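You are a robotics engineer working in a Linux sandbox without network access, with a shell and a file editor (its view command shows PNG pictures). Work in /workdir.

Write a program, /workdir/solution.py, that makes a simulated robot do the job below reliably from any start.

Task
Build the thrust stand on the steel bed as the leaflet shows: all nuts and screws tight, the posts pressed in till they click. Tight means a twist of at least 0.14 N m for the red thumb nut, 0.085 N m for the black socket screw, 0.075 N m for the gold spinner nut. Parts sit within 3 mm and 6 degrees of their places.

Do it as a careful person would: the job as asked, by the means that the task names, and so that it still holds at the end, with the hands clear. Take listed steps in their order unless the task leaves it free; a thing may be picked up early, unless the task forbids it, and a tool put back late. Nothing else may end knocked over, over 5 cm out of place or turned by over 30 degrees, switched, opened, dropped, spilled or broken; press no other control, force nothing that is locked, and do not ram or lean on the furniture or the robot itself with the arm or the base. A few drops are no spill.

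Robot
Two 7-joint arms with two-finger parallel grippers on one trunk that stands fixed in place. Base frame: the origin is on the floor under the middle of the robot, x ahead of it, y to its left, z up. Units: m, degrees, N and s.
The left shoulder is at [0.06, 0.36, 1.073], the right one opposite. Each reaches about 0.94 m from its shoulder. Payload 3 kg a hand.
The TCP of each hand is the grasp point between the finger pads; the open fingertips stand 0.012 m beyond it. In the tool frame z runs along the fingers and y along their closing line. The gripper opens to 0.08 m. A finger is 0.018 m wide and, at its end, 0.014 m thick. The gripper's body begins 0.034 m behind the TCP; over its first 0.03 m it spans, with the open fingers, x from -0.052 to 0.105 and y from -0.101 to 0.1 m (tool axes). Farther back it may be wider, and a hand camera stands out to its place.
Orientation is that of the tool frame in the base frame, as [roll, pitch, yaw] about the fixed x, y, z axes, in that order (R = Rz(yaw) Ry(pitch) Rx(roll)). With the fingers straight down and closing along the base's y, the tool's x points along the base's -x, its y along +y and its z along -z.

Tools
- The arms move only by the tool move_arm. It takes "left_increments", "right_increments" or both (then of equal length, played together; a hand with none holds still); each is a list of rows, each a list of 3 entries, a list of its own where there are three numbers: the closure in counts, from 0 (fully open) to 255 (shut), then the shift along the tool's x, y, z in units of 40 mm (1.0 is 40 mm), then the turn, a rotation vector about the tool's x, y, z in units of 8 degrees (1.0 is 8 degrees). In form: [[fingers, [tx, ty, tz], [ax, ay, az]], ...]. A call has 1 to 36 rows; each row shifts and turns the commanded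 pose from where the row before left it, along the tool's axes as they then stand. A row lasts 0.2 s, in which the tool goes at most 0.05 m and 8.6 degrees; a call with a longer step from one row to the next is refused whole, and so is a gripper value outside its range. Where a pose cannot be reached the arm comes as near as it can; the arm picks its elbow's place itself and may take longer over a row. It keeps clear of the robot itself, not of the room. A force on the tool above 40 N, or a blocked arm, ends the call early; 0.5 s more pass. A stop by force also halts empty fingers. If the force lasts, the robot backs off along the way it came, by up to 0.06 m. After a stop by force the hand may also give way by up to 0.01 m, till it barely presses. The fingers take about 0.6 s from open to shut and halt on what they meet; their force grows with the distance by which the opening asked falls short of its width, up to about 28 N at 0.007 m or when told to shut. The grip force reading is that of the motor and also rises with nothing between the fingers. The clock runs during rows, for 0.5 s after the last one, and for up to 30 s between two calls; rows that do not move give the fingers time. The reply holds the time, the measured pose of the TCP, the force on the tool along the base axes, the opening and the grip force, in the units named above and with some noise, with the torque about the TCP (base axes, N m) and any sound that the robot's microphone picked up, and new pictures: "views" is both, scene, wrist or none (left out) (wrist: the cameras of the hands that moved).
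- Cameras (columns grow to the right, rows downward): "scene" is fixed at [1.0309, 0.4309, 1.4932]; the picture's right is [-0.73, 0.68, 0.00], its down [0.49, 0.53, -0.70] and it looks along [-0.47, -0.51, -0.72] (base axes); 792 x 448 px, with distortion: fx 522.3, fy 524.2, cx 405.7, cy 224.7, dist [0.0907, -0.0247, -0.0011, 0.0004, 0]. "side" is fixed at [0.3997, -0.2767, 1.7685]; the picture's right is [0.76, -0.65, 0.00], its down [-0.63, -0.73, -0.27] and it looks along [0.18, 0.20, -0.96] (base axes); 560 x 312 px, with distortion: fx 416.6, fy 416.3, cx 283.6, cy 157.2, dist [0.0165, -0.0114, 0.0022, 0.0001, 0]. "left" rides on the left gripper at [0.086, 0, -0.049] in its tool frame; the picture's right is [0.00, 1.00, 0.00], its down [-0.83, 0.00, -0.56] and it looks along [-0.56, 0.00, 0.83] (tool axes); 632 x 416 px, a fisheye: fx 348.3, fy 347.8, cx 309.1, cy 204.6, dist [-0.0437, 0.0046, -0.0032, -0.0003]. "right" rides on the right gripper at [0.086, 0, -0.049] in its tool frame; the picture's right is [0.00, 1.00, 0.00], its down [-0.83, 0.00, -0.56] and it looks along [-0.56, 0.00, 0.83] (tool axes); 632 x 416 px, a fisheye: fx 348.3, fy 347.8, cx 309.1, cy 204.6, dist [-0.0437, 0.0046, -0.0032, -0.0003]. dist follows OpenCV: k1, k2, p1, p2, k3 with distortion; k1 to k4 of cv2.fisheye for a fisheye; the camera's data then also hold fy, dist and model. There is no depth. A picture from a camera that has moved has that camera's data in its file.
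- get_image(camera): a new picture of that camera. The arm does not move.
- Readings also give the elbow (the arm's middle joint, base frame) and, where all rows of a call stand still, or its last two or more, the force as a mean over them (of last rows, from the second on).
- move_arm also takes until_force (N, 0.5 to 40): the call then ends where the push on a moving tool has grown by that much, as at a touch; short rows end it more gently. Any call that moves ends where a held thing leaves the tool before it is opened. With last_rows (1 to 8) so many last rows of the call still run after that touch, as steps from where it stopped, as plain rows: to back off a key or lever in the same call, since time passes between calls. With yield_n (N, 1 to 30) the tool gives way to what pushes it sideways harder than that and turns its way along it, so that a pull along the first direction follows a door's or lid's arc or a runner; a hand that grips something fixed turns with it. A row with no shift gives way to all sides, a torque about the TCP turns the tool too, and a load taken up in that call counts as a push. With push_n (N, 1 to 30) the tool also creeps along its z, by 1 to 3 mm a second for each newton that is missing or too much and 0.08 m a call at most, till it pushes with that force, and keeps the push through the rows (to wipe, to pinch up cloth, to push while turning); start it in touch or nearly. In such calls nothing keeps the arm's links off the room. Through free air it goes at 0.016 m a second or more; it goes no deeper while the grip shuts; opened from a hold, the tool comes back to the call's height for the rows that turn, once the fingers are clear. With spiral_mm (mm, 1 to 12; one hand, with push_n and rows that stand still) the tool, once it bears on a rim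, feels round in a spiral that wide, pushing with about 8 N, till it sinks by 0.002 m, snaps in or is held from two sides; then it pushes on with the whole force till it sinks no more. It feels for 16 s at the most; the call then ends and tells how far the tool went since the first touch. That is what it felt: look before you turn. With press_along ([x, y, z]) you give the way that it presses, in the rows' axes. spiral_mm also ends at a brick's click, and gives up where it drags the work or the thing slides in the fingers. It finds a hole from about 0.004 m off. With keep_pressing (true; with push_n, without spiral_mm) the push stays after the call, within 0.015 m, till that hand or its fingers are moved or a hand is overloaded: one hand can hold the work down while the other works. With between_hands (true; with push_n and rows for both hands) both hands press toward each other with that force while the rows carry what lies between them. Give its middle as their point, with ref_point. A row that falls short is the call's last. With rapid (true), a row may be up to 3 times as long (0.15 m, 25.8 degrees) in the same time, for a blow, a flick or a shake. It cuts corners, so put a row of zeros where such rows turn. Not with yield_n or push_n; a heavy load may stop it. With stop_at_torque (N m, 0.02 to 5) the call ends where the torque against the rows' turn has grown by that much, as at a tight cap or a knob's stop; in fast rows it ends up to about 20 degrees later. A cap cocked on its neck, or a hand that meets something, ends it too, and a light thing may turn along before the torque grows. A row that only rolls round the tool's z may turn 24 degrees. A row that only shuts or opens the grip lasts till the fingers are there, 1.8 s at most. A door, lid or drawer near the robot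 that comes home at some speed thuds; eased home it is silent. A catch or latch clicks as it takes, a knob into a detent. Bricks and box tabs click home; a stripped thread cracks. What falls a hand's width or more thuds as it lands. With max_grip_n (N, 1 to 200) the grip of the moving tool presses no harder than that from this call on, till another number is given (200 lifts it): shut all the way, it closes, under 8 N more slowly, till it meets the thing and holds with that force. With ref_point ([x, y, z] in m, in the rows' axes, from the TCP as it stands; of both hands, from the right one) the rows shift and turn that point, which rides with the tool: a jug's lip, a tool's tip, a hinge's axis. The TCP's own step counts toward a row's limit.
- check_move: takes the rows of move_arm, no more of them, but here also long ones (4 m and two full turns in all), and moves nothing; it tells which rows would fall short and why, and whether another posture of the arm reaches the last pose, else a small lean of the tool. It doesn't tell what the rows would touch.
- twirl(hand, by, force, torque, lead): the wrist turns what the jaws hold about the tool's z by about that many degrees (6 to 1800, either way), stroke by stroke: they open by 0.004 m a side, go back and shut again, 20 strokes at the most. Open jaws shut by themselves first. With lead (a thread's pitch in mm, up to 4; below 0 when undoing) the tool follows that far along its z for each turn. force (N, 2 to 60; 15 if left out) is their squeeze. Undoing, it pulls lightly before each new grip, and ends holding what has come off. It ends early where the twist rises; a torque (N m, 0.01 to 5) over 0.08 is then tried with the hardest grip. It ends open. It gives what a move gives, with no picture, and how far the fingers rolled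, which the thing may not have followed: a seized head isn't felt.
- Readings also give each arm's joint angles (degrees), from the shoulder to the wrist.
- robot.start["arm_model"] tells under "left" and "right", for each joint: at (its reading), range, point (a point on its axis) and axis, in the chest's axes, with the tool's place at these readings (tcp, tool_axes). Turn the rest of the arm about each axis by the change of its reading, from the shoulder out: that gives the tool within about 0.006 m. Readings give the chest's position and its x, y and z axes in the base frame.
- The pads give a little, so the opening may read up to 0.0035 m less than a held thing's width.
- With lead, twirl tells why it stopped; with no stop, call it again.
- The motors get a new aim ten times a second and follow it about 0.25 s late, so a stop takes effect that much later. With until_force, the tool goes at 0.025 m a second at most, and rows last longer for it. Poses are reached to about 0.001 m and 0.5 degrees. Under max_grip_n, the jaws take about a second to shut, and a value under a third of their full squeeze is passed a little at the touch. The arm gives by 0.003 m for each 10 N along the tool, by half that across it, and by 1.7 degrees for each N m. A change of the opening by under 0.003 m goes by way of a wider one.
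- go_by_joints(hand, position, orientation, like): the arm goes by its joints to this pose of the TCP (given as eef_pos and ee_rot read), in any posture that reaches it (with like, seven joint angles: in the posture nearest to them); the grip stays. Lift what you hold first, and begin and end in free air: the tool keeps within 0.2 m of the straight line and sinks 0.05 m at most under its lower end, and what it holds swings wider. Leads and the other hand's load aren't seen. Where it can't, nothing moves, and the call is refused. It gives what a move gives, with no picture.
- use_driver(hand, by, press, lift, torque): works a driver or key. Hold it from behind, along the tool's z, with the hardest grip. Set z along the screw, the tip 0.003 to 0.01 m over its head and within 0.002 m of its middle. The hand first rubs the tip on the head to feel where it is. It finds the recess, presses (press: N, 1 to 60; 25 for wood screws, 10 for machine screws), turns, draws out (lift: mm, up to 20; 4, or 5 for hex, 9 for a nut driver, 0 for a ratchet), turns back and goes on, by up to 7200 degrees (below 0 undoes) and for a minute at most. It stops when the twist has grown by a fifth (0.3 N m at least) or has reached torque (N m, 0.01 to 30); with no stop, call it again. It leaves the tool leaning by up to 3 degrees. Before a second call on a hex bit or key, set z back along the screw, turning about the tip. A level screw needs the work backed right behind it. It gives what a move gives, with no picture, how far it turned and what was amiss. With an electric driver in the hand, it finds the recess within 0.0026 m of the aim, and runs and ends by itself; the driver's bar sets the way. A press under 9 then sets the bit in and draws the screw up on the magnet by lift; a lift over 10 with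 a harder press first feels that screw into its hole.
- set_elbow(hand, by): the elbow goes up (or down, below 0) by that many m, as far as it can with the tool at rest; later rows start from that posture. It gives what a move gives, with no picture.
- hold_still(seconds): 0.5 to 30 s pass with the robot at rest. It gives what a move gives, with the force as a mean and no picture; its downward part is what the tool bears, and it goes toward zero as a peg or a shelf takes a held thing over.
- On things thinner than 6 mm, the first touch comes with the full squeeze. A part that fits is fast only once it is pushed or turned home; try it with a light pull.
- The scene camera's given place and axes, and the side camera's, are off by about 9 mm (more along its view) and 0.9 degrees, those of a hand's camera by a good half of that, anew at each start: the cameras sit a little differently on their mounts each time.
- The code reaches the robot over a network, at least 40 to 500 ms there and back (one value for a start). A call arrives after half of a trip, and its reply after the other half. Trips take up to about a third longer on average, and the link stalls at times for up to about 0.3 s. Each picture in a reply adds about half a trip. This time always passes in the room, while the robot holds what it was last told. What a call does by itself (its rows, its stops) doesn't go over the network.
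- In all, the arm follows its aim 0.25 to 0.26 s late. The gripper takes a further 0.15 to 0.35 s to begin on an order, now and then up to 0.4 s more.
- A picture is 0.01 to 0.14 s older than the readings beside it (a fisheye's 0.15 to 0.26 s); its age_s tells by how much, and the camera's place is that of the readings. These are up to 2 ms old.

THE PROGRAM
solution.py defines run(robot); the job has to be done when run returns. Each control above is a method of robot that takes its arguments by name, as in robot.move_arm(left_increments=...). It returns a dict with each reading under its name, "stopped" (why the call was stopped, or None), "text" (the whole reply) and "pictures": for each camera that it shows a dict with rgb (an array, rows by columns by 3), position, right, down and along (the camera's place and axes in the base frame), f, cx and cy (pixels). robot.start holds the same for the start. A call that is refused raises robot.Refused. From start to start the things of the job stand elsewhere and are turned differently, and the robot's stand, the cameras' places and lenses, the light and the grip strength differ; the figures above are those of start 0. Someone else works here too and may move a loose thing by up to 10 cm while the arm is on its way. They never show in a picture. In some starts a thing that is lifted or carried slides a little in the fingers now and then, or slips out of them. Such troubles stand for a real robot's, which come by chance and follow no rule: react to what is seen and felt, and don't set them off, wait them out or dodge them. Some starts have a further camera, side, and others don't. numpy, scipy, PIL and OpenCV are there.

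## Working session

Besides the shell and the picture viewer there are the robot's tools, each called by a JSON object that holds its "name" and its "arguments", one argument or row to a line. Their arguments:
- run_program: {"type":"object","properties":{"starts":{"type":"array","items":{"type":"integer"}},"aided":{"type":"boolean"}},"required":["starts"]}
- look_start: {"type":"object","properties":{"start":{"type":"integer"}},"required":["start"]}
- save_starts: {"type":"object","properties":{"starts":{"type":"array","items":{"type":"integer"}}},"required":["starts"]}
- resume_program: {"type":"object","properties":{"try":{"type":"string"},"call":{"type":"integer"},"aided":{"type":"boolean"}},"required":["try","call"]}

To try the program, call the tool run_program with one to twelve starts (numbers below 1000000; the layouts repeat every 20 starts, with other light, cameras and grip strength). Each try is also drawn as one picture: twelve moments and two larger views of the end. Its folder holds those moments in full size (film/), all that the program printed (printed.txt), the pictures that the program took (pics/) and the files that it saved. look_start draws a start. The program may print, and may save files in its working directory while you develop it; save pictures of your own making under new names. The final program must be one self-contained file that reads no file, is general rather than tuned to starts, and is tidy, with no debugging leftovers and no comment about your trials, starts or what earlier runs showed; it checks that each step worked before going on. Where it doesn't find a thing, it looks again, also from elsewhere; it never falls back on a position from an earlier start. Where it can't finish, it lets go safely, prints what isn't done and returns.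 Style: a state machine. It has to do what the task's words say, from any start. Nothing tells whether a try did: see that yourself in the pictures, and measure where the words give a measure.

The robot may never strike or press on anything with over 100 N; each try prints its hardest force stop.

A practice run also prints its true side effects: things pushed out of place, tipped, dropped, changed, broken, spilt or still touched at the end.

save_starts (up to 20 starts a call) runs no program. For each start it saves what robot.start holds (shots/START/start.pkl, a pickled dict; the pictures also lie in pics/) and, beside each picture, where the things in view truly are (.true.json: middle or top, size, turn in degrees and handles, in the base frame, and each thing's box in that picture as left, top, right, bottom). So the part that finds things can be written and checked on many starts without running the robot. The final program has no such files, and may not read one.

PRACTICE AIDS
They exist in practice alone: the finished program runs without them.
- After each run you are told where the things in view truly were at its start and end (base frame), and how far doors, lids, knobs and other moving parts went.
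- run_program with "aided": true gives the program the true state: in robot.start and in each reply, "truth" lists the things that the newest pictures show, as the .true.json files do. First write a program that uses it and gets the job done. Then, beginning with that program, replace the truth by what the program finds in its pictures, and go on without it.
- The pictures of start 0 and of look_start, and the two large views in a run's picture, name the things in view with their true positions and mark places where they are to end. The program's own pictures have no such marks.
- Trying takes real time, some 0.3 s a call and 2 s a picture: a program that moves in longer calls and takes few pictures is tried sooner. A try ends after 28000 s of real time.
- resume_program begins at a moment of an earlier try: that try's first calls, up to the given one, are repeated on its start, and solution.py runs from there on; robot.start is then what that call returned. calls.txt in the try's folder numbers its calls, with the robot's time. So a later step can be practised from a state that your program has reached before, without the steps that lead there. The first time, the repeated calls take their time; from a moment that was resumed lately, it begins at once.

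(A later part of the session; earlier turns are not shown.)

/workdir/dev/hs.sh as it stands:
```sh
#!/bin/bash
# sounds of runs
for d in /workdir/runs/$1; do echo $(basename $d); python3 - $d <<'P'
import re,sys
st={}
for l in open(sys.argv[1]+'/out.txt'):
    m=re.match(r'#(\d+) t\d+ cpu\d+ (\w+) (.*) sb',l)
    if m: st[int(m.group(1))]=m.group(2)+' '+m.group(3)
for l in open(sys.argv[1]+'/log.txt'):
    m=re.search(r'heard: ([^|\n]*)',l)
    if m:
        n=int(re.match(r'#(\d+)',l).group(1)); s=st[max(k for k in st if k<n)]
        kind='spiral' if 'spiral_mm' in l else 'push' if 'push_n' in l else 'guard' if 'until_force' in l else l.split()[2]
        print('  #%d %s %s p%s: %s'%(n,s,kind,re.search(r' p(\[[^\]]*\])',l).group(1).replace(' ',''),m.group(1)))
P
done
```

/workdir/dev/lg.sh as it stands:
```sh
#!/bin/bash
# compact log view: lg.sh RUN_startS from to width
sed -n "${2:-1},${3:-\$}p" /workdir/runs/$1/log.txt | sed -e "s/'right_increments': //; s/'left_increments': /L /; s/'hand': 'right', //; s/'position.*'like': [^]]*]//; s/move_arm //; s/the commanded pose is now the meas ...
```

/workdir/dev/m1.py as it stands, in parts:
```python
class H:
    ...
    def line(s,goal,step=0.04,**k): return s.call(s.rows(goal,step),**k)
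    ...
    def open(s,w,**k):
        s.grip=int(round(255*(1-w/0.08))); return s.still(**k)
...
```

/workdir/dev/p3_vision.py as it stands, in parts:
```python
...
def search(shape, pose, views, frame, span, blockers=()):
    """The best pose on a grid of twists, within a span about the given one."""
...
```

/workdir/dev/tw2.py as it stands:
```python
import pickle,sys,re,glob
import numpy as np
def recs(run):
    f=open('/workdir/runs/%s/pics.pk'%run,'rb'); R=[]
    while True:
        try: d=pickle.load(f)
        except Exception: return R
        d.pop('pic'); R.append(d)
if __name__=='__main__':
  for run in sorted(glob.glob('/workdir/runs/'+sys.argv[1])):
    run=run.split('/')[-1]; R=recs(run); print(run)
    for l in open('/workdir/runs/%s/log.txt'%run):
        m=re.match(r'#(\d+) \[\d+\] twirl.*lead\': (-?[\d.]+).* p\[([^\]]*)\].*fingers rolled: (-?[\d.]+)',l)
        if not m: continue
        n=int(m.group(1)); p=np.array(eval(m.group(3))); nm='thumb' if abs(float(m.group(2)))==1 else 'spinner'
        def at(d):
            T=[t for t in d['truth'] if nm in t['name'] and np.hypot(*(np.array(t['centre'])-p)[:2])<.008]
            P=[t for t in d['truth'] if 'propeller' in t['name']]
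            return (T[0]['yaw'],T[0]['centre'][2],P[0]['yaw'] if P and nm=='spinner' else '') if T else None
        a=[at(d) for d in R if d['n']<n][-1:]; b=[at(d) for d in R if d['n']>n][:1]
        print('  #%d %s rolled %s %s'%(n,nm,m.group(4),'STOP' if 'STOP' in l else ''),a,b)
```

```bash
cd /workdir/dev; ./hs.sh '015*' | cut -c1-150
```

```text
015_start1001
  #593 SET_IN post spiral p[0.6281,-0.258,0.7923]: snap 
  #619 SET_IN post push p[0.7018,-0.1433,0.7926]: snap
  #644 SET_IN post guard p[0.5651,-0.1385,0.793]: snap 
  #672 SET_IN guard ring guard p[0.6778,-0.2329,0.8293]: pop 
  #673 SET_IN guard ring guard p[0.6771,-0.2337,0.8231]: pop, pop
  #683 PRESS guard ring push p[0.566,-0.1368,0.8342]: snap
  #692 PRESS guard ring push p[0.7015,-0.1438,0.8344]: snap
  #698 PRESS guard ring push p[0.6269,-0.2585,0.8342]: snap
015_start12
  #462 SET_IN post push p[0.5892,-0.2551,0.7926]: snap
  #489 SET_IN post spiral p[0.657,-0.1358,0.7914]: snap 
  #516 SET_IN post spiral p[0.5193,-0.1365,0.7947]: snap 
  #544 SET_IN guard ring guard p[0.5396,-0.2272,0.8347]: pop, pop 
  #545 SET_IN guard ring guard p[0.538,-0.2285,0.8296]: pop
  #556 PRESS guard ring push p[0.5184,-0.1369,0.8343]: snap
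  #565 PRESS guard ring push p[0.6567,-0.1343,0.8343]: snap
  #574 PRESS guard ring push p[0.5884,-0.2545,0.8344]: snap
015_start14
015_start15
  #452 SET_IN post guard p[0.6367,-0.2527,0.7924]: snap 
  #479 SET_IN post guard p[0.7057,-0.1346,0.793]: snap 
  #507 SET_IN post guard p[0.5686,-0.1354,0.7935]: snap 
  #533 SET_IN guard ring guard p[0.6839,-0.2281,0.8246]: pop, pop
  #549 PRESS guard ring push p[0.7042,-0.1361,0.8343]: snap
  #556 PRESS guard ring push p[0.6357,-0.2531,0.8344]: snap
015_start16
  #507 SET_IN post spiral p[0.636,-0.2528,0.7921]: snap 
  #526 SET_IN post push p[0.7042,-0.1353,0.7932]: snap
  #548 SET_IN post guard p[0.5666,-0.1357,0.7934]: snap 
  #572 SET_IN guard ring guard p[0.5982,-0.1139,0.8227]: pop, pop, pop
  #583 PRESS guard ring push p[0.567,-0.1343,0.8344]: snap
  #588 PRESS guard ring push p[0.7038,-0.1346,0.8344]: snap
  #593 PRESS guard ring push p[0.6357,-0.2529,0.8343]: snap
015_start19
  #479 SET_IN post push p[0.635,-0.2533,0.792]: snap
  #505 SET_IN post push p[0.7046,-0.1363,0.7922]: snap
  #532 SET_IN post push p[0.5662,-0.1354,0.7921]: snap
  #556 SET_IN guard ring guard p[0.6971,-0.2114,0.8243]: pop, pop
  #567 PRESS guard ring push p[0.5664,-0.1362,0.8344]: snap
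  #580 PRESS guard ring push p[0.6347,-0.2539,0.8346]: snap
015_start20
015_start25
  #477 SET_IN post push p[0.5872,-0.2532,0.7927]: snap
  #502 SET_IN post push p[0.6557,-0.1342,0.7927]: snap
  #527 SET_IN post guard p[0.5176,-0.1356,0.7929]: snap 
  #556 SET_IN guard ring guard p[0.5372,-0.2265,0.8303]: pop 
  #557 SET_IN guard ring guard p[0.538,-0.2267,0.8249]: pop
  #568 PRESS guard ring push p[0.5189,-0.1342,0.8346]: snap
  #583 PRESS guard ring push p[0.5873,-0.2527,0.8344]: snap
015_start30
  #579 SET_IN post guard p[0.5367,-0.2537,0.7934]: snap 
  #604 SET_IN post guard p[0.6052,-0.1348,0.7936]: snap 
  #632 SET_IN post spiral p[0.4681,-0.1358,0.7933]: snap 
  #667 SET_IN guard ring guard p[0.5714,-0.1129,0.8243]: pop, pop, pop
  #678 PRESS guard ring push p[0.4682,-0.135,0.8344]: snap
  #684 PRESS guard ring push p[0.6049,-0.1349,0.8344]: snap
  #693 PRESS guard ring push p[0.5367,-0.2535,0.8343]: snap
015_start37
  #554 SET_IN post spiral p[0.5863,-0.3031,0.7927]: snap 
  #577 SET_IN post push p[0.6552,-0.1858,0.7925]: snap
  #601 SET_IN post guard p[0.5181,-0.1867,0.7939]: snap 
  #625 SET_IN guard ring guard p[0.5386,-0.2767,0.8326]: pop 
  #626 SET_IN guard ring guard p[0.5382,-0.2769,0.8256]: pop, pop
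  #637 PRESS guard ring push p[0.5187,-0.1845,0.8344]: snap
  #643 PRESS guard ring push p[0.6556,-0.1857,0.8344]: snap
  #652 PRESS guard ring push p[0.5862,-0.3037,0.8344]: snap
015_start7
  #539 SET_IN post guard p[0.5863,-0.2527,0.7948]: snap 
  #564 SET_IN post guard p[0.655,-0.1352,0.7917]: snap 
  #589 SET_IN post spiral p[0.5186,-0.1362,0.7916]: snap 
  #610 SET_IN guard ring guard p[0.5257,-0.2108,0.8303]: pop, pop 
  #611 SET_IN guard ring guard p[0.5252,-0.2097,0.8231]: pop
  #622 PRESS guard ring push p[0.5173,-0.1343,0.8344]: snap
  #631 PRESS guard ring push p[0.654,-0.1349,0.8344]: snap
  #638 PRESS guard ring push p[0.587,-0.2524,0.8343]: snap
015_start8
  #458 SET_IN post push p[0.6389,-0.3548,0.793]: snap
  #484 SET_IN post push p[0.7085,-0.2362,0.7922]: snap
  #509 SET_IN post spiral p[0.5709,-0.2365,0.7928]: snap 
  #533 SET_IN guard ring guard p[0.6741,-0.2134,0.8297]: pop 
  #534 SET_IN guard ring guard p[0.6748,-0.213,0.8232]: pop, pop
  #545 PRESS guard ring push p[0.5694,-0.2351,0.8344]: snap
  #554 PRESS guard ring push p[0.7065,-0.2353,0.8344]: snap
  #563 PRESS guard ring push p[0.6378,-0.3536,0.8344]: snap
```

```bash
cd /workdir/dev; grep 'PROBE thumb' ../runs/015_start1001/out.txt | sed -e 's/PROBE thumb //; s/, /,/g' | cut -c1-120; n=$(grep -n 'rose to' ../runs/015_start1001/log.txt | head -1 | cut -d: -f1); Q=1 ./lg.sh 015_start1001 $((n-1)) $((n+5)) 400
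```

```text
1 0 yaw -109.8 M [0.02,0.03,0.05] F [0.5,0.7,-1.0] true 25.0 gf 27.0
1 1 yaw -110.7 M [-0.03,-0.09,0.12] F [-1.0,-0.3,0.8] true 25.0 gf 26.9
1 2 yaw -111.6 M [0.02,0.05,0.08] F [0.0,0.5,0.2] true 25.0 gf 26.7
1 3 yaw -112.5 M [-0.01,-0.01,0.07] F [-1.8,-2.2,1.3] true 25.0 gf 27.1
1 4 yaw -113.6 M [0.06,0.09,0.15] F [-0.6,1.0,0.2] true 24.0 gf 26.9
1 5 yaw -114.6 M [-0.06,-0.09,0.12] F [-0.8,-0.7,1.0] true 24.0 gf 26.9
1 6 yaw -115.6 M [-0.06,-0.16,0.13] F [-0.7,0.1,0.0] true 23.0 gf 26.9
1 7 yaw -116.4 M [0.0,0.06,0.11] F [0.2,-0.9,-0.8] true 23.0 gf 26.6
1 8 yaw -117.6 M [0.02,0.05,0.09] F [0.7,1.0,0.0] true 22.0 gf 27.2
1 9 yaw -118.5 M [-0.12,-0.11,0.1] F [0.5,0.2,0.1] true 22.0 gf 26.3
1 10 yaw -119.8 M [-0.06,-0.14,0.04] F [0.5,0.1,0.2] true 21.0 gf 27.3
1 11 yaw -120.7 M [0.06,0.1,0.0] F [-0.1,-0.9,-0.5] true 21.0 gf 26.7
1 12 yaw -121.6 M [-0.05,0.07,0.07] F [-1.6,-1.2,0.5] true 21.0 gf 27.0
1 13 yaw -122.6 M [-0.01,-0.08,0.1] F [-1.0,-0.3,1.1] true 21.0 gf 26.8
1 14 yaw -123.5 M [0.01,-0.01,0.13] F [-0.4,-0.6,0.1] true 20.0 gf 27.1
1 15 yaw -124.6 M [-0.08,-0.13,0.05] F [-0.3,0.1,-0.2] true 20.0 gf 27.0
1 16 yaw -125.5 M [-0.1,-0.09,0.12] F [-0.1,0.0,0.7] true 20.0 gf 27.2
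1 17 yaw -126.6 M [0.04,-0.02,0.11] F [-0.2,0.3,0.0] true 20.0 gf 27.2
1 18 yaw -127.5 M [0.02,-0.05,0.04] F [-1.5,0.0,0.5] true 20.0 gf 26.9
1 19 yaw -128.6 M [0.03,0.03,0.1] F [-0.9,-0.6,1.1] true 20.0 gf 26.9
-1 0 yaw -178.4 M [0.06,-0.03,0.01] F [-0.4,-0.3,1.6] true -12.0 gf 26.8
-1 1 yaw -177.5 M [0.09,0.02,-0.04] F [-0.2,0.1,0.8] true -12.0 gf 27.0
-1 2 yaw -176.5 M [0.01,0.02,-0.05] F [-0.2,-1.6,0.1] true -12.0 gf 27.5
-1 3 yaw -175.5 M [-0.13,0.01,-0.13] F [-1.4,-0.9,0.3] true -12.0 gf 26.7
-1 4 yaw -174.4 M [0.11,-0.04,-0.05] F [0.6,-0.1,0.2] true -11.0 gf 26.7
-1 5 yaw -173.5 M [-0.04,0.01,-0.07] F [-1.2,0.1,0.2] true -11.0 gf 26.9
-1 6 yaw -172.6 M [-0.08,-0.04,0.08] F [-0.8,-0.1,-0.2] true -10.0 gf 27.0
-1 7 yaw -171.5 M [0.08,0.04,-0.06] F [-0.5,0.1,-0.5] true -9.0 gf 26.8
-1 8 yaw -170.5 M [0.0,0.06,0.03] F [-0.1,1.3,0.0] true -8.0 gf 27.1
-1 9 yaw -169.4 M [-0.06,0.04,-0.11] F [0.1,0.4,-0.4] true -7.0 gf 27.3
-1 10 yaw -168.4 M [-0.02,0.0,0.05] F [0.5,-0.1,-0.6] true -6.0 gf 27.0
-1 11 yaw -167.5 M [0.11,0.01,-0.1] F [-0.5,-0.8,0.4] true -6.0 gf 27.1
-1 12 yaw -166.4 M [0.1,0.05,-0.04] F [-1.1,-1.6,0.7] true -4.0 gf 27.6
-1 13 yaw -165.5 M [-0.01,-0.05,-0.04] F [0.7,0.1,-0.5] true -4.0 gf 27.1
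-1 14 yaw -164.6 M [0.11,0.07,-0.07] F [1.2,0.8,0.2] true -3.0 gf 27.4
-1 15 yaw -163.4 M [-0.08,-0.07,-0.06] F [-0.5,0.7,-0.6] true -1.0 gf 27.0
-1 16 yaw -162.5 M [0.1,0.06,-0.03] F [0.2,0.0,1.3] true 0.0 gf 26.9
-1 17 yaw -161.5 M [-0.06,-0.04,0.05] F [0.3,-0.3,-0.1] true 1.0 gf 27.3
-1 18 yaw -160.4 M [-0.13,-0.08,-0.03] F [-0.7,-0.2,-0.3] true 2.0 gf 27.0
-1 19 yaw -159.5 M [-0.05,0.01,-0.01] F [-0.3,0.2,0.5] true 3.0 gf 26.9
-1 20 yaw -158.5 M [0.03,-0.06,-0.01] F [0.6,-1.0,0.1] true 4.0 gf 27.1
-1 21 yaw -157.6 M [-0.09,-0.01,-0.02] F [-0.6,-0.1,0.5] true 5.0 gf 27.0
-1 22 yaw -156.6 M [0.01,0.04,-0.03] F [1.1,-1.2,-0.2] true 6.0 gf 27.1
-1 23 yaw -155.4 M [-0.01,-0.01,-0.04] F [0.6,0.2,1.1] true 7.0 gf 27.2
-1 24 yaw -154.4 M [0.06,0.06,-0.03] F [3.4,-0.8,1.3] true 8.0 gf 27.0
-1 25 yaw -153.5 M [-0.06,-0.03,-0.06] F [0.9,0.2,-0.2] true 9.0 gf 26.5
#131 {7 rows g153,until_force: 3.0} q[46,41,-22,106,23,38,85] t395.7 p[0.637,-0.0926,0.7989] r[-179.9,0.2,105.0] F[-0.9,0.4,-0.2] M[0.05,-0.01,-0.03] w0.0316 gf0.1  
#132 twirl {by: 1800,force: 30,lead: 1.0,torque: 0.2} q[17,38,8,107,-9,36,-40] t418.1 p[0.6367,-0.0938,0.7991] r[-180.0,-0.3,-109.8] F[-0.2,0.0,0.0] M[0.0,0.02,0.01] w0.0299 gf0.0 STOP the twist at the wrist rose to the torque asked for fingers rolled: 85.0 | strokes: 3 | stopped: the twist at the wrist rose to the torque asked for
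#133 {1 rows g255} q[17,38,8,107,-9,36,-40] t419.4 p[0.6367,-0.0938,0.7991] r[-180.0,-0.3,-109.8] F[1.5,0.4,-0.2] M[0.03,-0.03,-0.02] w0.0186 gf26.9  
#134 {8 rows g255,views: wrist} q[17,38,8,107,-9,36,-40] t421.7 p[0.6367,-0.0938,0.7991] r[-180.0,-0.3,-109.8] F[0.5,0.7,-1.0] M[0.02,0.03,0.05] w0.0186 gf27.0  
#135 {8 rows g255,views: wrist} q[17,38,8,107,-9,36,-39] t424.2 p[0.6366,-0.0939,0.7991] r[180.0,-0.3,-110.7] F[-1.0,-0.3,0.8] M[-0.03,-0.09,0.12] w0.0186 gf26.9  
#136 {8 rows g255,views: wrist} q[17,38,8,107,-8,36,-38] t426.6 p[0.6366,-0.0939,0.7991] r[179.9,-0.3,-111.6] F[0.0,0.5,0.2] M[0.02,0.05,0.08] w0.0186 gf26.7  
#137 {8 rows g255,views: wrist} q[17,38,8,107,-8,36,-37] t429.0 p[0.6367,-0.0937,0.7991] r[-180.0,-0.4,-112.5] F[-1.8,-2.2,1.3] M[-0.01,-0.01,0.07] w0.0187 gf27.1  
```

```bash
cd /workdir/dev; python3 tw2.py '015*' | grep -v spinner | cut -c1-120 | grep -e STOP -e start; for r in ../runs/015*; do echo $(basename $r) $(grep -m3 'rows g255}' $r/log.txt | grep -o 'gf[0-9.]*' | tr '\n' ' '); done
```

```text
015_start1001
  #132 thumb rolled 85.0 STOP [(119.0, 0.791, '')] [(20.0, 0.791, '')]
  #209 thumb rolled 147.0 STOP [(146.0, 0.791, '')] [(9.0, 0.791, '')]
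015_start12
  #158 thumb rolled 240.0 STOP [(53.0, 0.791, '')] [(-157.0, 0.791, '')]
  #212 thumb rolled 224.0 STOP [(4.0, 0.792, '')] [(144.0, 0.791, '')]
015_start14
015_start15
  #132 thumb rolled 162.0 STOP [(180.0, 0.791, '')] [(-28.0, 0.791, '')]
  #186 thumb rolled 249.0 STOP [(-117.0, 0.792, '')] [(-23.0, 0.791, '')]
015_start16
  #132 thumb rolled 265.0 STOP [(30.0, 0.792, '')] [(116.0, 0.791, '')]
  #182 thumb rolled 224.0 STOP [(124.0, 0.791, '')] [(-90.0, 0.791, '')]
015_start19
  #142 thumb rolled 162.0 STOP [(30.0, 0.791, '')] [(-138.0, 0.791, '')]
  #200 thumb rolled 256.0 STOP [(176.0, 0.792, '')] [(-61.0, 0.791, '')]
015_start20
  #134 thumb rolled 134.0 STOP [(146.0, 0.791, '')] [(5.0, 0.791, '')]
  #189 thumb rolled 270.0 STOP [(-162.0, 0.792, '')] [(-84.0, 0.791, '')]
015_start25
  #142 thumb rolled 311.0 STOP [(-148.0, 0.792, '')] [(-105.0, 0.791, '')]
  #194 thumb rolled 224.0 STOP [(-120.0, 0.791, '')] [(29.0, 0.791, '')]
015_start30
  #139 thumb rolled 234.0 STOP [(-126.0, 0.792, '')] [(16.0, 0.791, '')]
  #190 thumb rolled 464.0 STOP [(123.0, 0.791, '')] [(-90.0, 0.791, '')]
015_start37
  #133 thumb rolled 172.0 STOP [(-122.0, 0.791, '')] [(35.0, 0.791, '')]
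  #188 thumb rolled 210.0 STOP [(-66.0, 0.791, '')] [(102.0, 0.791, '')]
015_start7
  #157 thumb rolled 259.0 STOP [(-29.0, 0.792, '')] [(61.0, 0.791, '')]
  #212 thumb rolled 249.0 STOP [(-28.0, 0.792, '')] [(70.0, 0.791, '')]
015_start8
  #138 thumb rolled 173.0 STOP [(-57.0, 0.792, '')] [(85.0, 0.791, '')]
  #192 thumb rolled 224.0 STOP [(-149.0, 0.792, '')] [(-16.0, 0.791, '')]
015_start1001
015_start12
015_start14
015_start15
015_start16
015_start19
015_start20
015_start25
015_start30
015_start37
015_start7
015_start8
```

```bash
cd /workdir/dev; cat ../runs/015_start14/out.txt | cut -c1-170 | head -50; Q=1 ./lg.sh 015_start14 1 200 330 | grep -B2 -A1 -m2 blocked
```

```text
#0 t0 cpu0 PREPARE  sb0.0
#3 t9 cpu1 SURVEY  sb0.0
  !! #29 Trouble the views of the bed do not agree
#29 t97 cpu29 RECOVER  sb1.0
#30 t99 cpu29 PREPARE  sb1.0
#33 t109 cpu30 SURVEY  sb1.0
  !! #59 Trouble the views of the bed do not agree
#59 t197 cpu56 RECOVER  sb2.0
#60 t199 cpu56 PREPARE  sb2.0
#63 t209 cpu58 SURVEY  sb2.0
  !! #92 Trouble the views of the bed do not agree
#92 t301 cpu83 RECOVER  sb3.0
#93 t303 cpu83 PREPARE  sb3.0
#96 t313 cpu84 SURVEY  sb3.0
  !! #122 Trouble the views of the bed do not agree
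#122 t400 cpu110 RECOVER  sb4.0
#123 t402 cpu110 PREPARE  sb4.0
#126 t412 cpu111 SURVEY  sb4.0
  !! #149 Trouble the right arm was stopped on its way: stopped in row 9 (right hand): the arm was blocked (forearm on something outside); the commanded pose is now the m
#149 t490 cpu134 RECOVER  sb5.0
#150 t492 cpu134 PREPARE  sb5.0
#153 t498 cpu136 SURVEY  sb5.0
  !! #168 Trouble the right arm was stopped on its way: stopped in row 10 (right hand): the arm was blocked (forearm on something outside); the commanded pose is now the 
#168 t557 cpu160 RECOVER  sb6.0
#169 t559 cpu160 PREPARE  sb6.0
#172 t566 cpu161 SURVEY  sb6.0
  !! #173 Trouble the right arm was stopped on its way: stopped in row 9 (right hand): the arm was blocked (forearm on something outside); the commanded pose is now the m
#173 t570 cpu161 RECOVER  sb7.0
#173 t570 cpu161 PREPARE  sb7.0
  !! #175 Trouble the right arm was stopped on its way: stopped in row 2 (right hand): the arm was blocked; the commanded pose is now the measured one
#175 t572 cpu161 RECOVER  sb8.0
#175 t572 cpu161 PREPARE  sb8.0
#178 t577 cpu162 SURVEY  sb8.0
  !! #179 Trouble the right arm was stopped on its way: stopped in row 9 (right hand): the arm was blocked; the commanded pose is now the measured one
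#179 t581 cpu162 RECOVER  sb9.0
#179 t581 cpu162 PREPARE  sb9.0
#182 t586 cpu163 SURVEY  sb9.0
  !! #183 Trouble the right arm was stopped on its way: stopped in row 10 (right hand): the arm was blocked (forearm on something outside); the commanded pose is now the 
#183 t590 cpu163 RECOVER  sb10.0
#183 t590 cpu163 PREPARE  sb10.0
#186 t595 cpu164 SURVEY  sb10.0
  !! #187 Trouble the right arm was stopped on its way: stopped in row 11 (right hand): the arm was blocked (forearm on something outside); the commanded pose is now the 
#187 t599 cpu164 RECOVER  sb11.0
#187 t599 cpu164 PREPARE  sb11.0
#190 t604 cpu165 SURVEY  sb11.0
  !! #201 Trouble the right arm was stopped on its way: stopped in row 11 (right hand): the arm was blocked (forearm on something outside); the commanded pose is now the 
#201 t629 cpu165 RECOVER  sb12.0
#201 t629 cpu165 PREPARE  sb12.0
#204 t635 cpu166 SURVEY  sb12.0
  !! #219 Trouble the right arm was stopped on its way: stopped in row 10 (right hand): the arm was blocked (forearm on something outside); the commanded pose is now the 
#147 {19 rows g0} q[-25,45,52,114,-64,68,-26] t485.6 p[0.5871,-0.1955,0.8156] r[-179.9,-24.8,-90.0] F[-0.3,0.1,0.6] M[0.01,0.0,-0.01] w0.0801 gf0.1  
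#148 {1 rows g0,views: wrist} q[-25,45,52,114,-64,68,-26] t486.7 p[0.5871,-0.1956,0.8156] r[-179.9,-24.7,-90.1] F[-0.1,-0.7,-0.5] M[0.01,0.0,-0.01] w0.0801 gf0.2  
#149 {9 rows g0} q[-48,38,61,125,-50,49,-44] t490.3 p[0.5865,-0.2436,0.8585] r[178.8,-2.7,-89.5] F[0.4,-1.1,-0.1] M[-0.03,0.0,0.01] w0.0801 gf0.1 STOP stopped in row 9: the arm was blocked (forearm on something outside);  the right forearm leant on something,up to 77 N | stops so far: 1 | stopped in row 9: the arm was blocked (f
#150 {3 rows g0} q[-53,34,68,125,-44,52,-48] t491.8 p[0.5867,-0.2434,0.9073] r[178.8,-2.6,-89.5] F[-0.4,0.1,0.3] M[0.03,0.0,0.01] w0.0801 gf0.1  stops so far: 1
--
#166 {17 rows g0} q[-23,23,39,128,-24,36,108] t552.9 p[0.5819,-0.2075,0.8675] r[-180.0,-0.1,105.0] F[0.0,0.9,0.1] M[-0.04,0.01,-0.02] w0.0801 gf0.0  stops so far: 1
#167 {1 rows g0,views: wrist} q[-23,23,39,128,-24,36,108] t553.9 p[0.5819,-0.2077,0.8675] r[-179.9,-0.1,105.0] F[-0.6,-0.2,-0.6] M[0.02,-0.01,0.01] w0.0801 gf0.1  stops so far: 1
#168 {10 rows g0} q[-46,37,49,131,-5,25,91] t557.3 p[0.5885,-0.2645,0.8205] r[180.0,-25.0,90.1] F[0.5,-0.3,0.7] M[0.03,-0.01,0.0] w0.0801 gf0.0 STOP stopped in row 10: the arm was blocked (forearm on something outside);  the right forearm leant on something,up to 16 N | stops so far: 2 | stopped in row 10: the arm was blocked (f
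#169 {3 rows g0} q[-52,30,56,132,0,30,90] t558.8 p[0.5881,-0.2668,0.8695] r[-180.0,-25.1,90.0] F[0.1,-0.7,-1.4] M[0.03,0.0,0.02] w0.0801 gf0.0  the right forearm leant on something,up to 21 N | stops so far: 2
```

View /workdir/runs/015_start14/film.png

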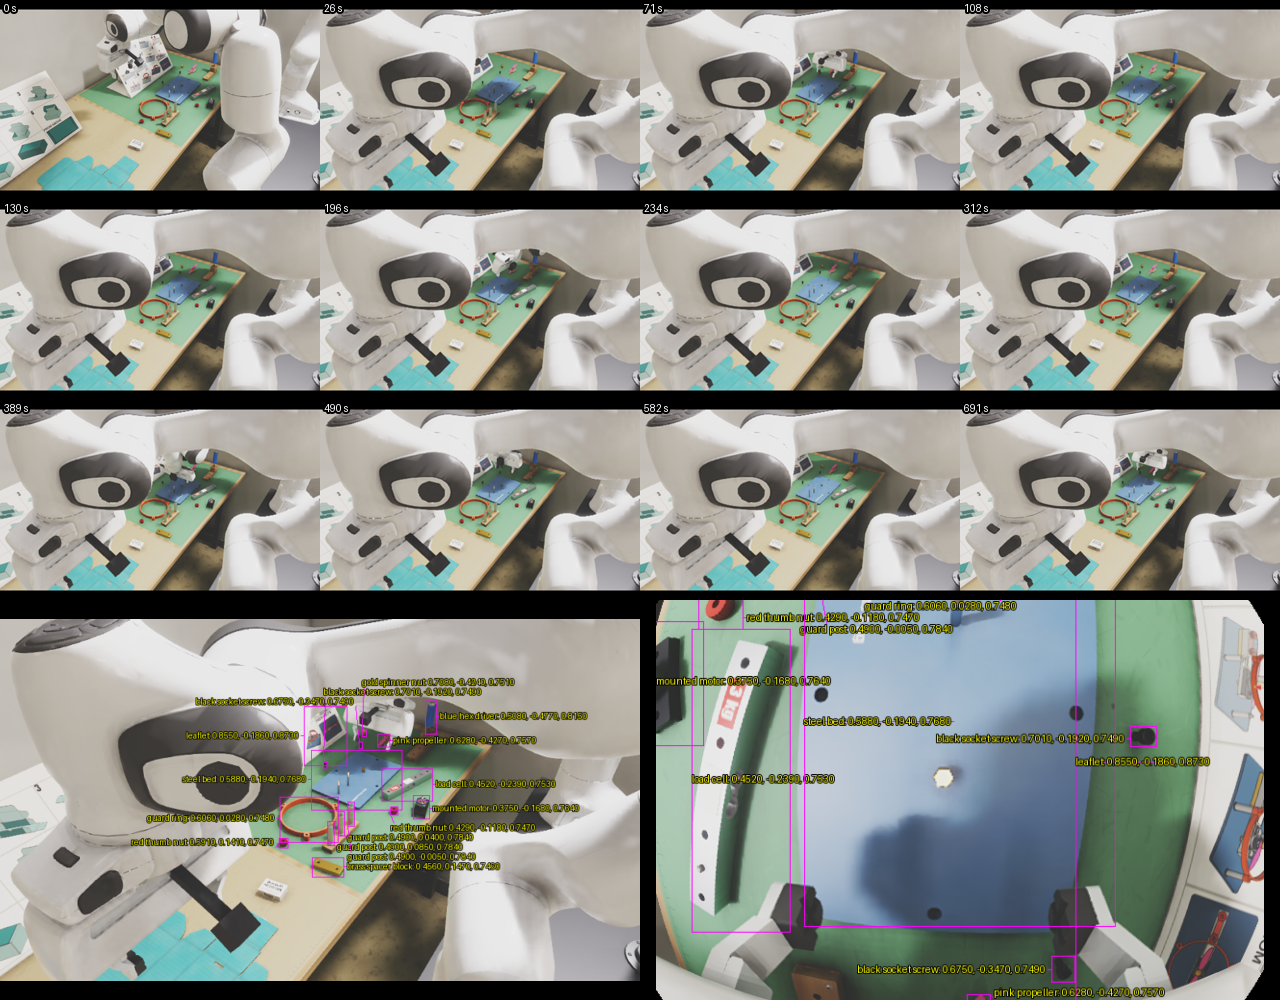

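```bash
cd /workdir/dev; grep -c leant ../runs/01[345]*/log.txt | grep -v ':0'; for r in 015_start16 015_start30; do n=$(grep -n -m1 blocked ../runs/$r/log.txt | cut -d: -f1); Q=1 ./lg.sh $r $((n-3)) $((n+3)) 380; grep -B4 -A3 'blocked' ../runs/$r/out.txt | cut -c1-160; done; cat > t43.py <<'E'
import re,glob,numpy as np,sys
import cv2
fs=sorted(glob.glob('/workdir/runs/%s/log.txt'%sys.argv[1]))
im=np.full((len(fs)*80,1300,3),255,np.uint8)
for k,f in enumerate(fs):
    Q=[(int(l.split()[0][1:]),eval(re.search(r' q(\[[^\]]*\])',l).group(1))) for l in open(f) if ' q[' in l and 'left_incr' not in l and "'left'" not in l]
    y0=k*80+50
    for g in (-20,0,20,40): cv2.line(im,(0,y0-g),(1300,y0-g),(0,0,0) if g==0 else (220,220,220))
    cv2.polylines(im,[np.array([[n*1.7,y0-q[2]] for n,q in Q],np.int32)],False,(200,0,0))
    cv2.putText(im,f.split('/')[-2],(1170,y0-5),0,0.45,(0,0,200))
cv2.imwrite('/workdir/v/a.png',im)
E
python3 t43.py '015*'
```

```text
../runs/015_start14/log.txt:20
../runs/015_start16/log.txt:2
../runs/015_start30/log.txt:2
#599 {1 rows g0,views: wrist} q[15,21,3,108,-4,61,-10] t1939.6 p[0.6256,-0.1814,0.9427] r[-179.8,-9.9,-149.9] F[0.8,0.2,-0.4] M[-0.04,0.02,-0.01] w0.0796 gf0.1  
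#600 {17 rows g0} q[28,18,-6,115,2,47,80] t1944.1 p[0.6183,-0.1428,0.9384] r[-179.7,0.1,120.0] F[0.2,0.1,0.7] M[0.02,0.01,-0.03] w0.0796 gf0.1  
#601 {1 rows g0,views: wrist} q[28,18,-6,115,2,47,80] t1945.1 p[0.6183,-0.1429,0.9385] r[-179.7,0.1,120.1] F[0.1,0.2,-0.3] M[-0.03,0.01,0.0] w0.0796 gf0.1  
#602 {15 rows g0} q[19,-41,-16,148,-11,72,11] t1949.7 p[0.4035,-0.3569,1.1177] r[180.0,0.4,179.2] F[-0.8,0.3,-0.4] M[0.0,-0.03,-0.01] w0.0796 gf0.0 STOP stopped in row 15: the arm was blocked;  the right forearm leant on something,up to 28 N | stops so far: 1 | stopped in row 15: the arm was blocked; the commanded pose is now the measured one
#603 {15 rows g0} q[28,21,-12,108,8,61,13] t1953.6 p[0.6218,-0.1747,0.9411] r[-179.8,-10.1,179.4] F[-0.4,0.4,0.5] M[0.02,-0.03,-0.02] w0.0796 gf0.1  the right forearm leant on something,up to 17 N | stops so far: 1
#604 {1 rows g0,views: wrist} q[28,21,-12,108,8,61,13] t1954.7 p[0.6217,-0.175,0.9412] r[-179.8,-10.0,179.4] F[0.3,0.3,0.4] M[0.01,-0.03,0.02] w0.0796 gf0.1  stops so far: 1
#605 {16 rows g0} q[15,17,-1,117,1,46,-75] t1959.0 p[0.6341,-0.212,0.9383] r[179.8,0.1,-90.6] F[-0.3,0.2,0.0] M[-0.01,0.02,0.0] w0.0796 gf0.0  stops so far: 1
    #601 settle 0.96 (635.7,-174.9,749.5 y-90.0 l0.0) bed err(-0.3,0.1,-0.5) yaw0.0 truelean0
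    #601 settle 0.96 (635.7,-174.9,749.5 y-90.0 l0.0) bed err(-0.3,0.1,-0.5) yaw0.0 truelean0
    #601 holder 0.64 (636.2,-175.0,809.4 y89.4 l0.7) rel (0.2,0.8,4.4 y179.4 l0.7) propeller err(-0.8,0.0,-0.1) yaw-0.6 truelean0
    #601 holder 0.85 (636.0,-175.7,805.4 y29.9 l0.2) rel (0.8,0.5,0.4 y119.9 l0.2) guard ring err(-0.0,-0.4,-0.6) yaw-0.1 truelean0
  !! #602 Trouble the right arm was stopped on its way: stopped in row 15 (right hand): the arm was blocked; the commanded pose is now the measured one
#602 t1950 cpu63 RECOVER guard ring sb2.0
#602 t1950 cpu63 NEXT_STEP guard ring sb2.0
#602 t1950 cpu63 INSPECT guard ring sb2.0
#699 {1 rows g0,views: wrist} q[46,7,-26,130,14,51,41] t2054.1 p[0.5264,-0.1675,0.9425] r[179.8,-10.0,150.1] F[-0.4,-0.4,-0.1] M[0.01,0.03,0.0] w0.0800 gf0.1  
#700 {16 rows g0} q[41,1,-22,140,1,40,-42] t2058.0 p[0.5187,-0.2067,0.9385] r[179.8,0.2,-119.8] F[-0.8,0.6,-0.5] M[-0.02,0.0,-0.02] w0.0800 gf0.1  
#701 {1 rows g0,views: wrist} q[41,1,-22,140,1,40,-42] t2058.8 p[0.5188,-0.2066,0.9385] r[179.8,0.2,-119.9] F[-0.4,-0.4,-0.5] M[-0.01,0.01,-0.01] w0.0800 gf0.1  
#702 {12 rows g0} q[30,-29,-23,147,-12,60,-2] t2061.8 p[0.4522,-0.3208,1.0638] r[179.9,0.5,-161.7] F[-1.0,-0.3,-0.3] M[0.08,0.01,0.03] w0.0800 gf0.1 STOP stopped in row 10: the arm was blocked;  the right forearm leant on something,up to 32 N | stops so far: 1 | stopped in row 10: the arm was blocked; the commanded pose is now the measured one
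#703 {10 rows g0} q[39,7,-18,128,3,55,0] t2064.4 p[0.5247,-0.1784,0.9426] r[180.0,-10.2,-161.7] F[0.2,0.1,-0.2] M[-0.01,0.0,0.01] w0.0800 gf0.1  the right forearm leant on something,up to 12 N | stops so far: 1
#704 {1 rows g0,views: wrist} q[39,7,-18,128,3,55,0] t2065.2 p[0.5248,-0.1783,0.9427] r[180.0,-10.1,-161.7] F[0.0,0.2,0.9] M[0.02,0.01,0.03] w0.0800 gf0.1  stops so far: 1
#705 {17 rows g0} q[30,5,-13,134,2,41,-92] t2069.3 p[0.5481,-0.2098,0.9383] r[-179.9,0.1,-71.8] F[0.4,0.4,0.6] M[0.01,0.01,0.0] w0.0800 gf0.1  stops so far: 1
    #701 settle 0.91 (536.4,-174.5,749.7 y-90.0 l0.0) bed err(-0.6,0.5,-0.3) yaw0.0 truelean0
    #701 settle 0.91 (536.4,-174.5,749.7 y-90.0 l0.0) bed err(-0.6,0.5,-0.3) yaw0.0 truelean0
    #701 holder 0.63 (536.3,-175.4,808.7 y-91.1 l1.1) rel (1.0,-0.3,3.5 y-1.1 l1.1) propeller err(-0.6,0.6,-0.8) yaw-0.1 truelean0
    #701 holder 0.86 (536.9,-174.7,805.6 y30.1 l0.1) rel (0.3,0.4,0.4 y120.2 l0.1) guard ring err(0.8,0.7,-0.4) yaw0.1 truelean0
  !! #702 Trouble the right arm was stopped on its way: stopped in row 10 (right hand): the arm was blocked; the commanded pose is now the measured one
#702 t2062 cpu67 RECOVER guard ring sb3.0
#702 t2062 cpu67 NEXT_STEP guard ring sb3.0
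#702 t2062 cpu67 INSPECT guard ring sb3.0
```

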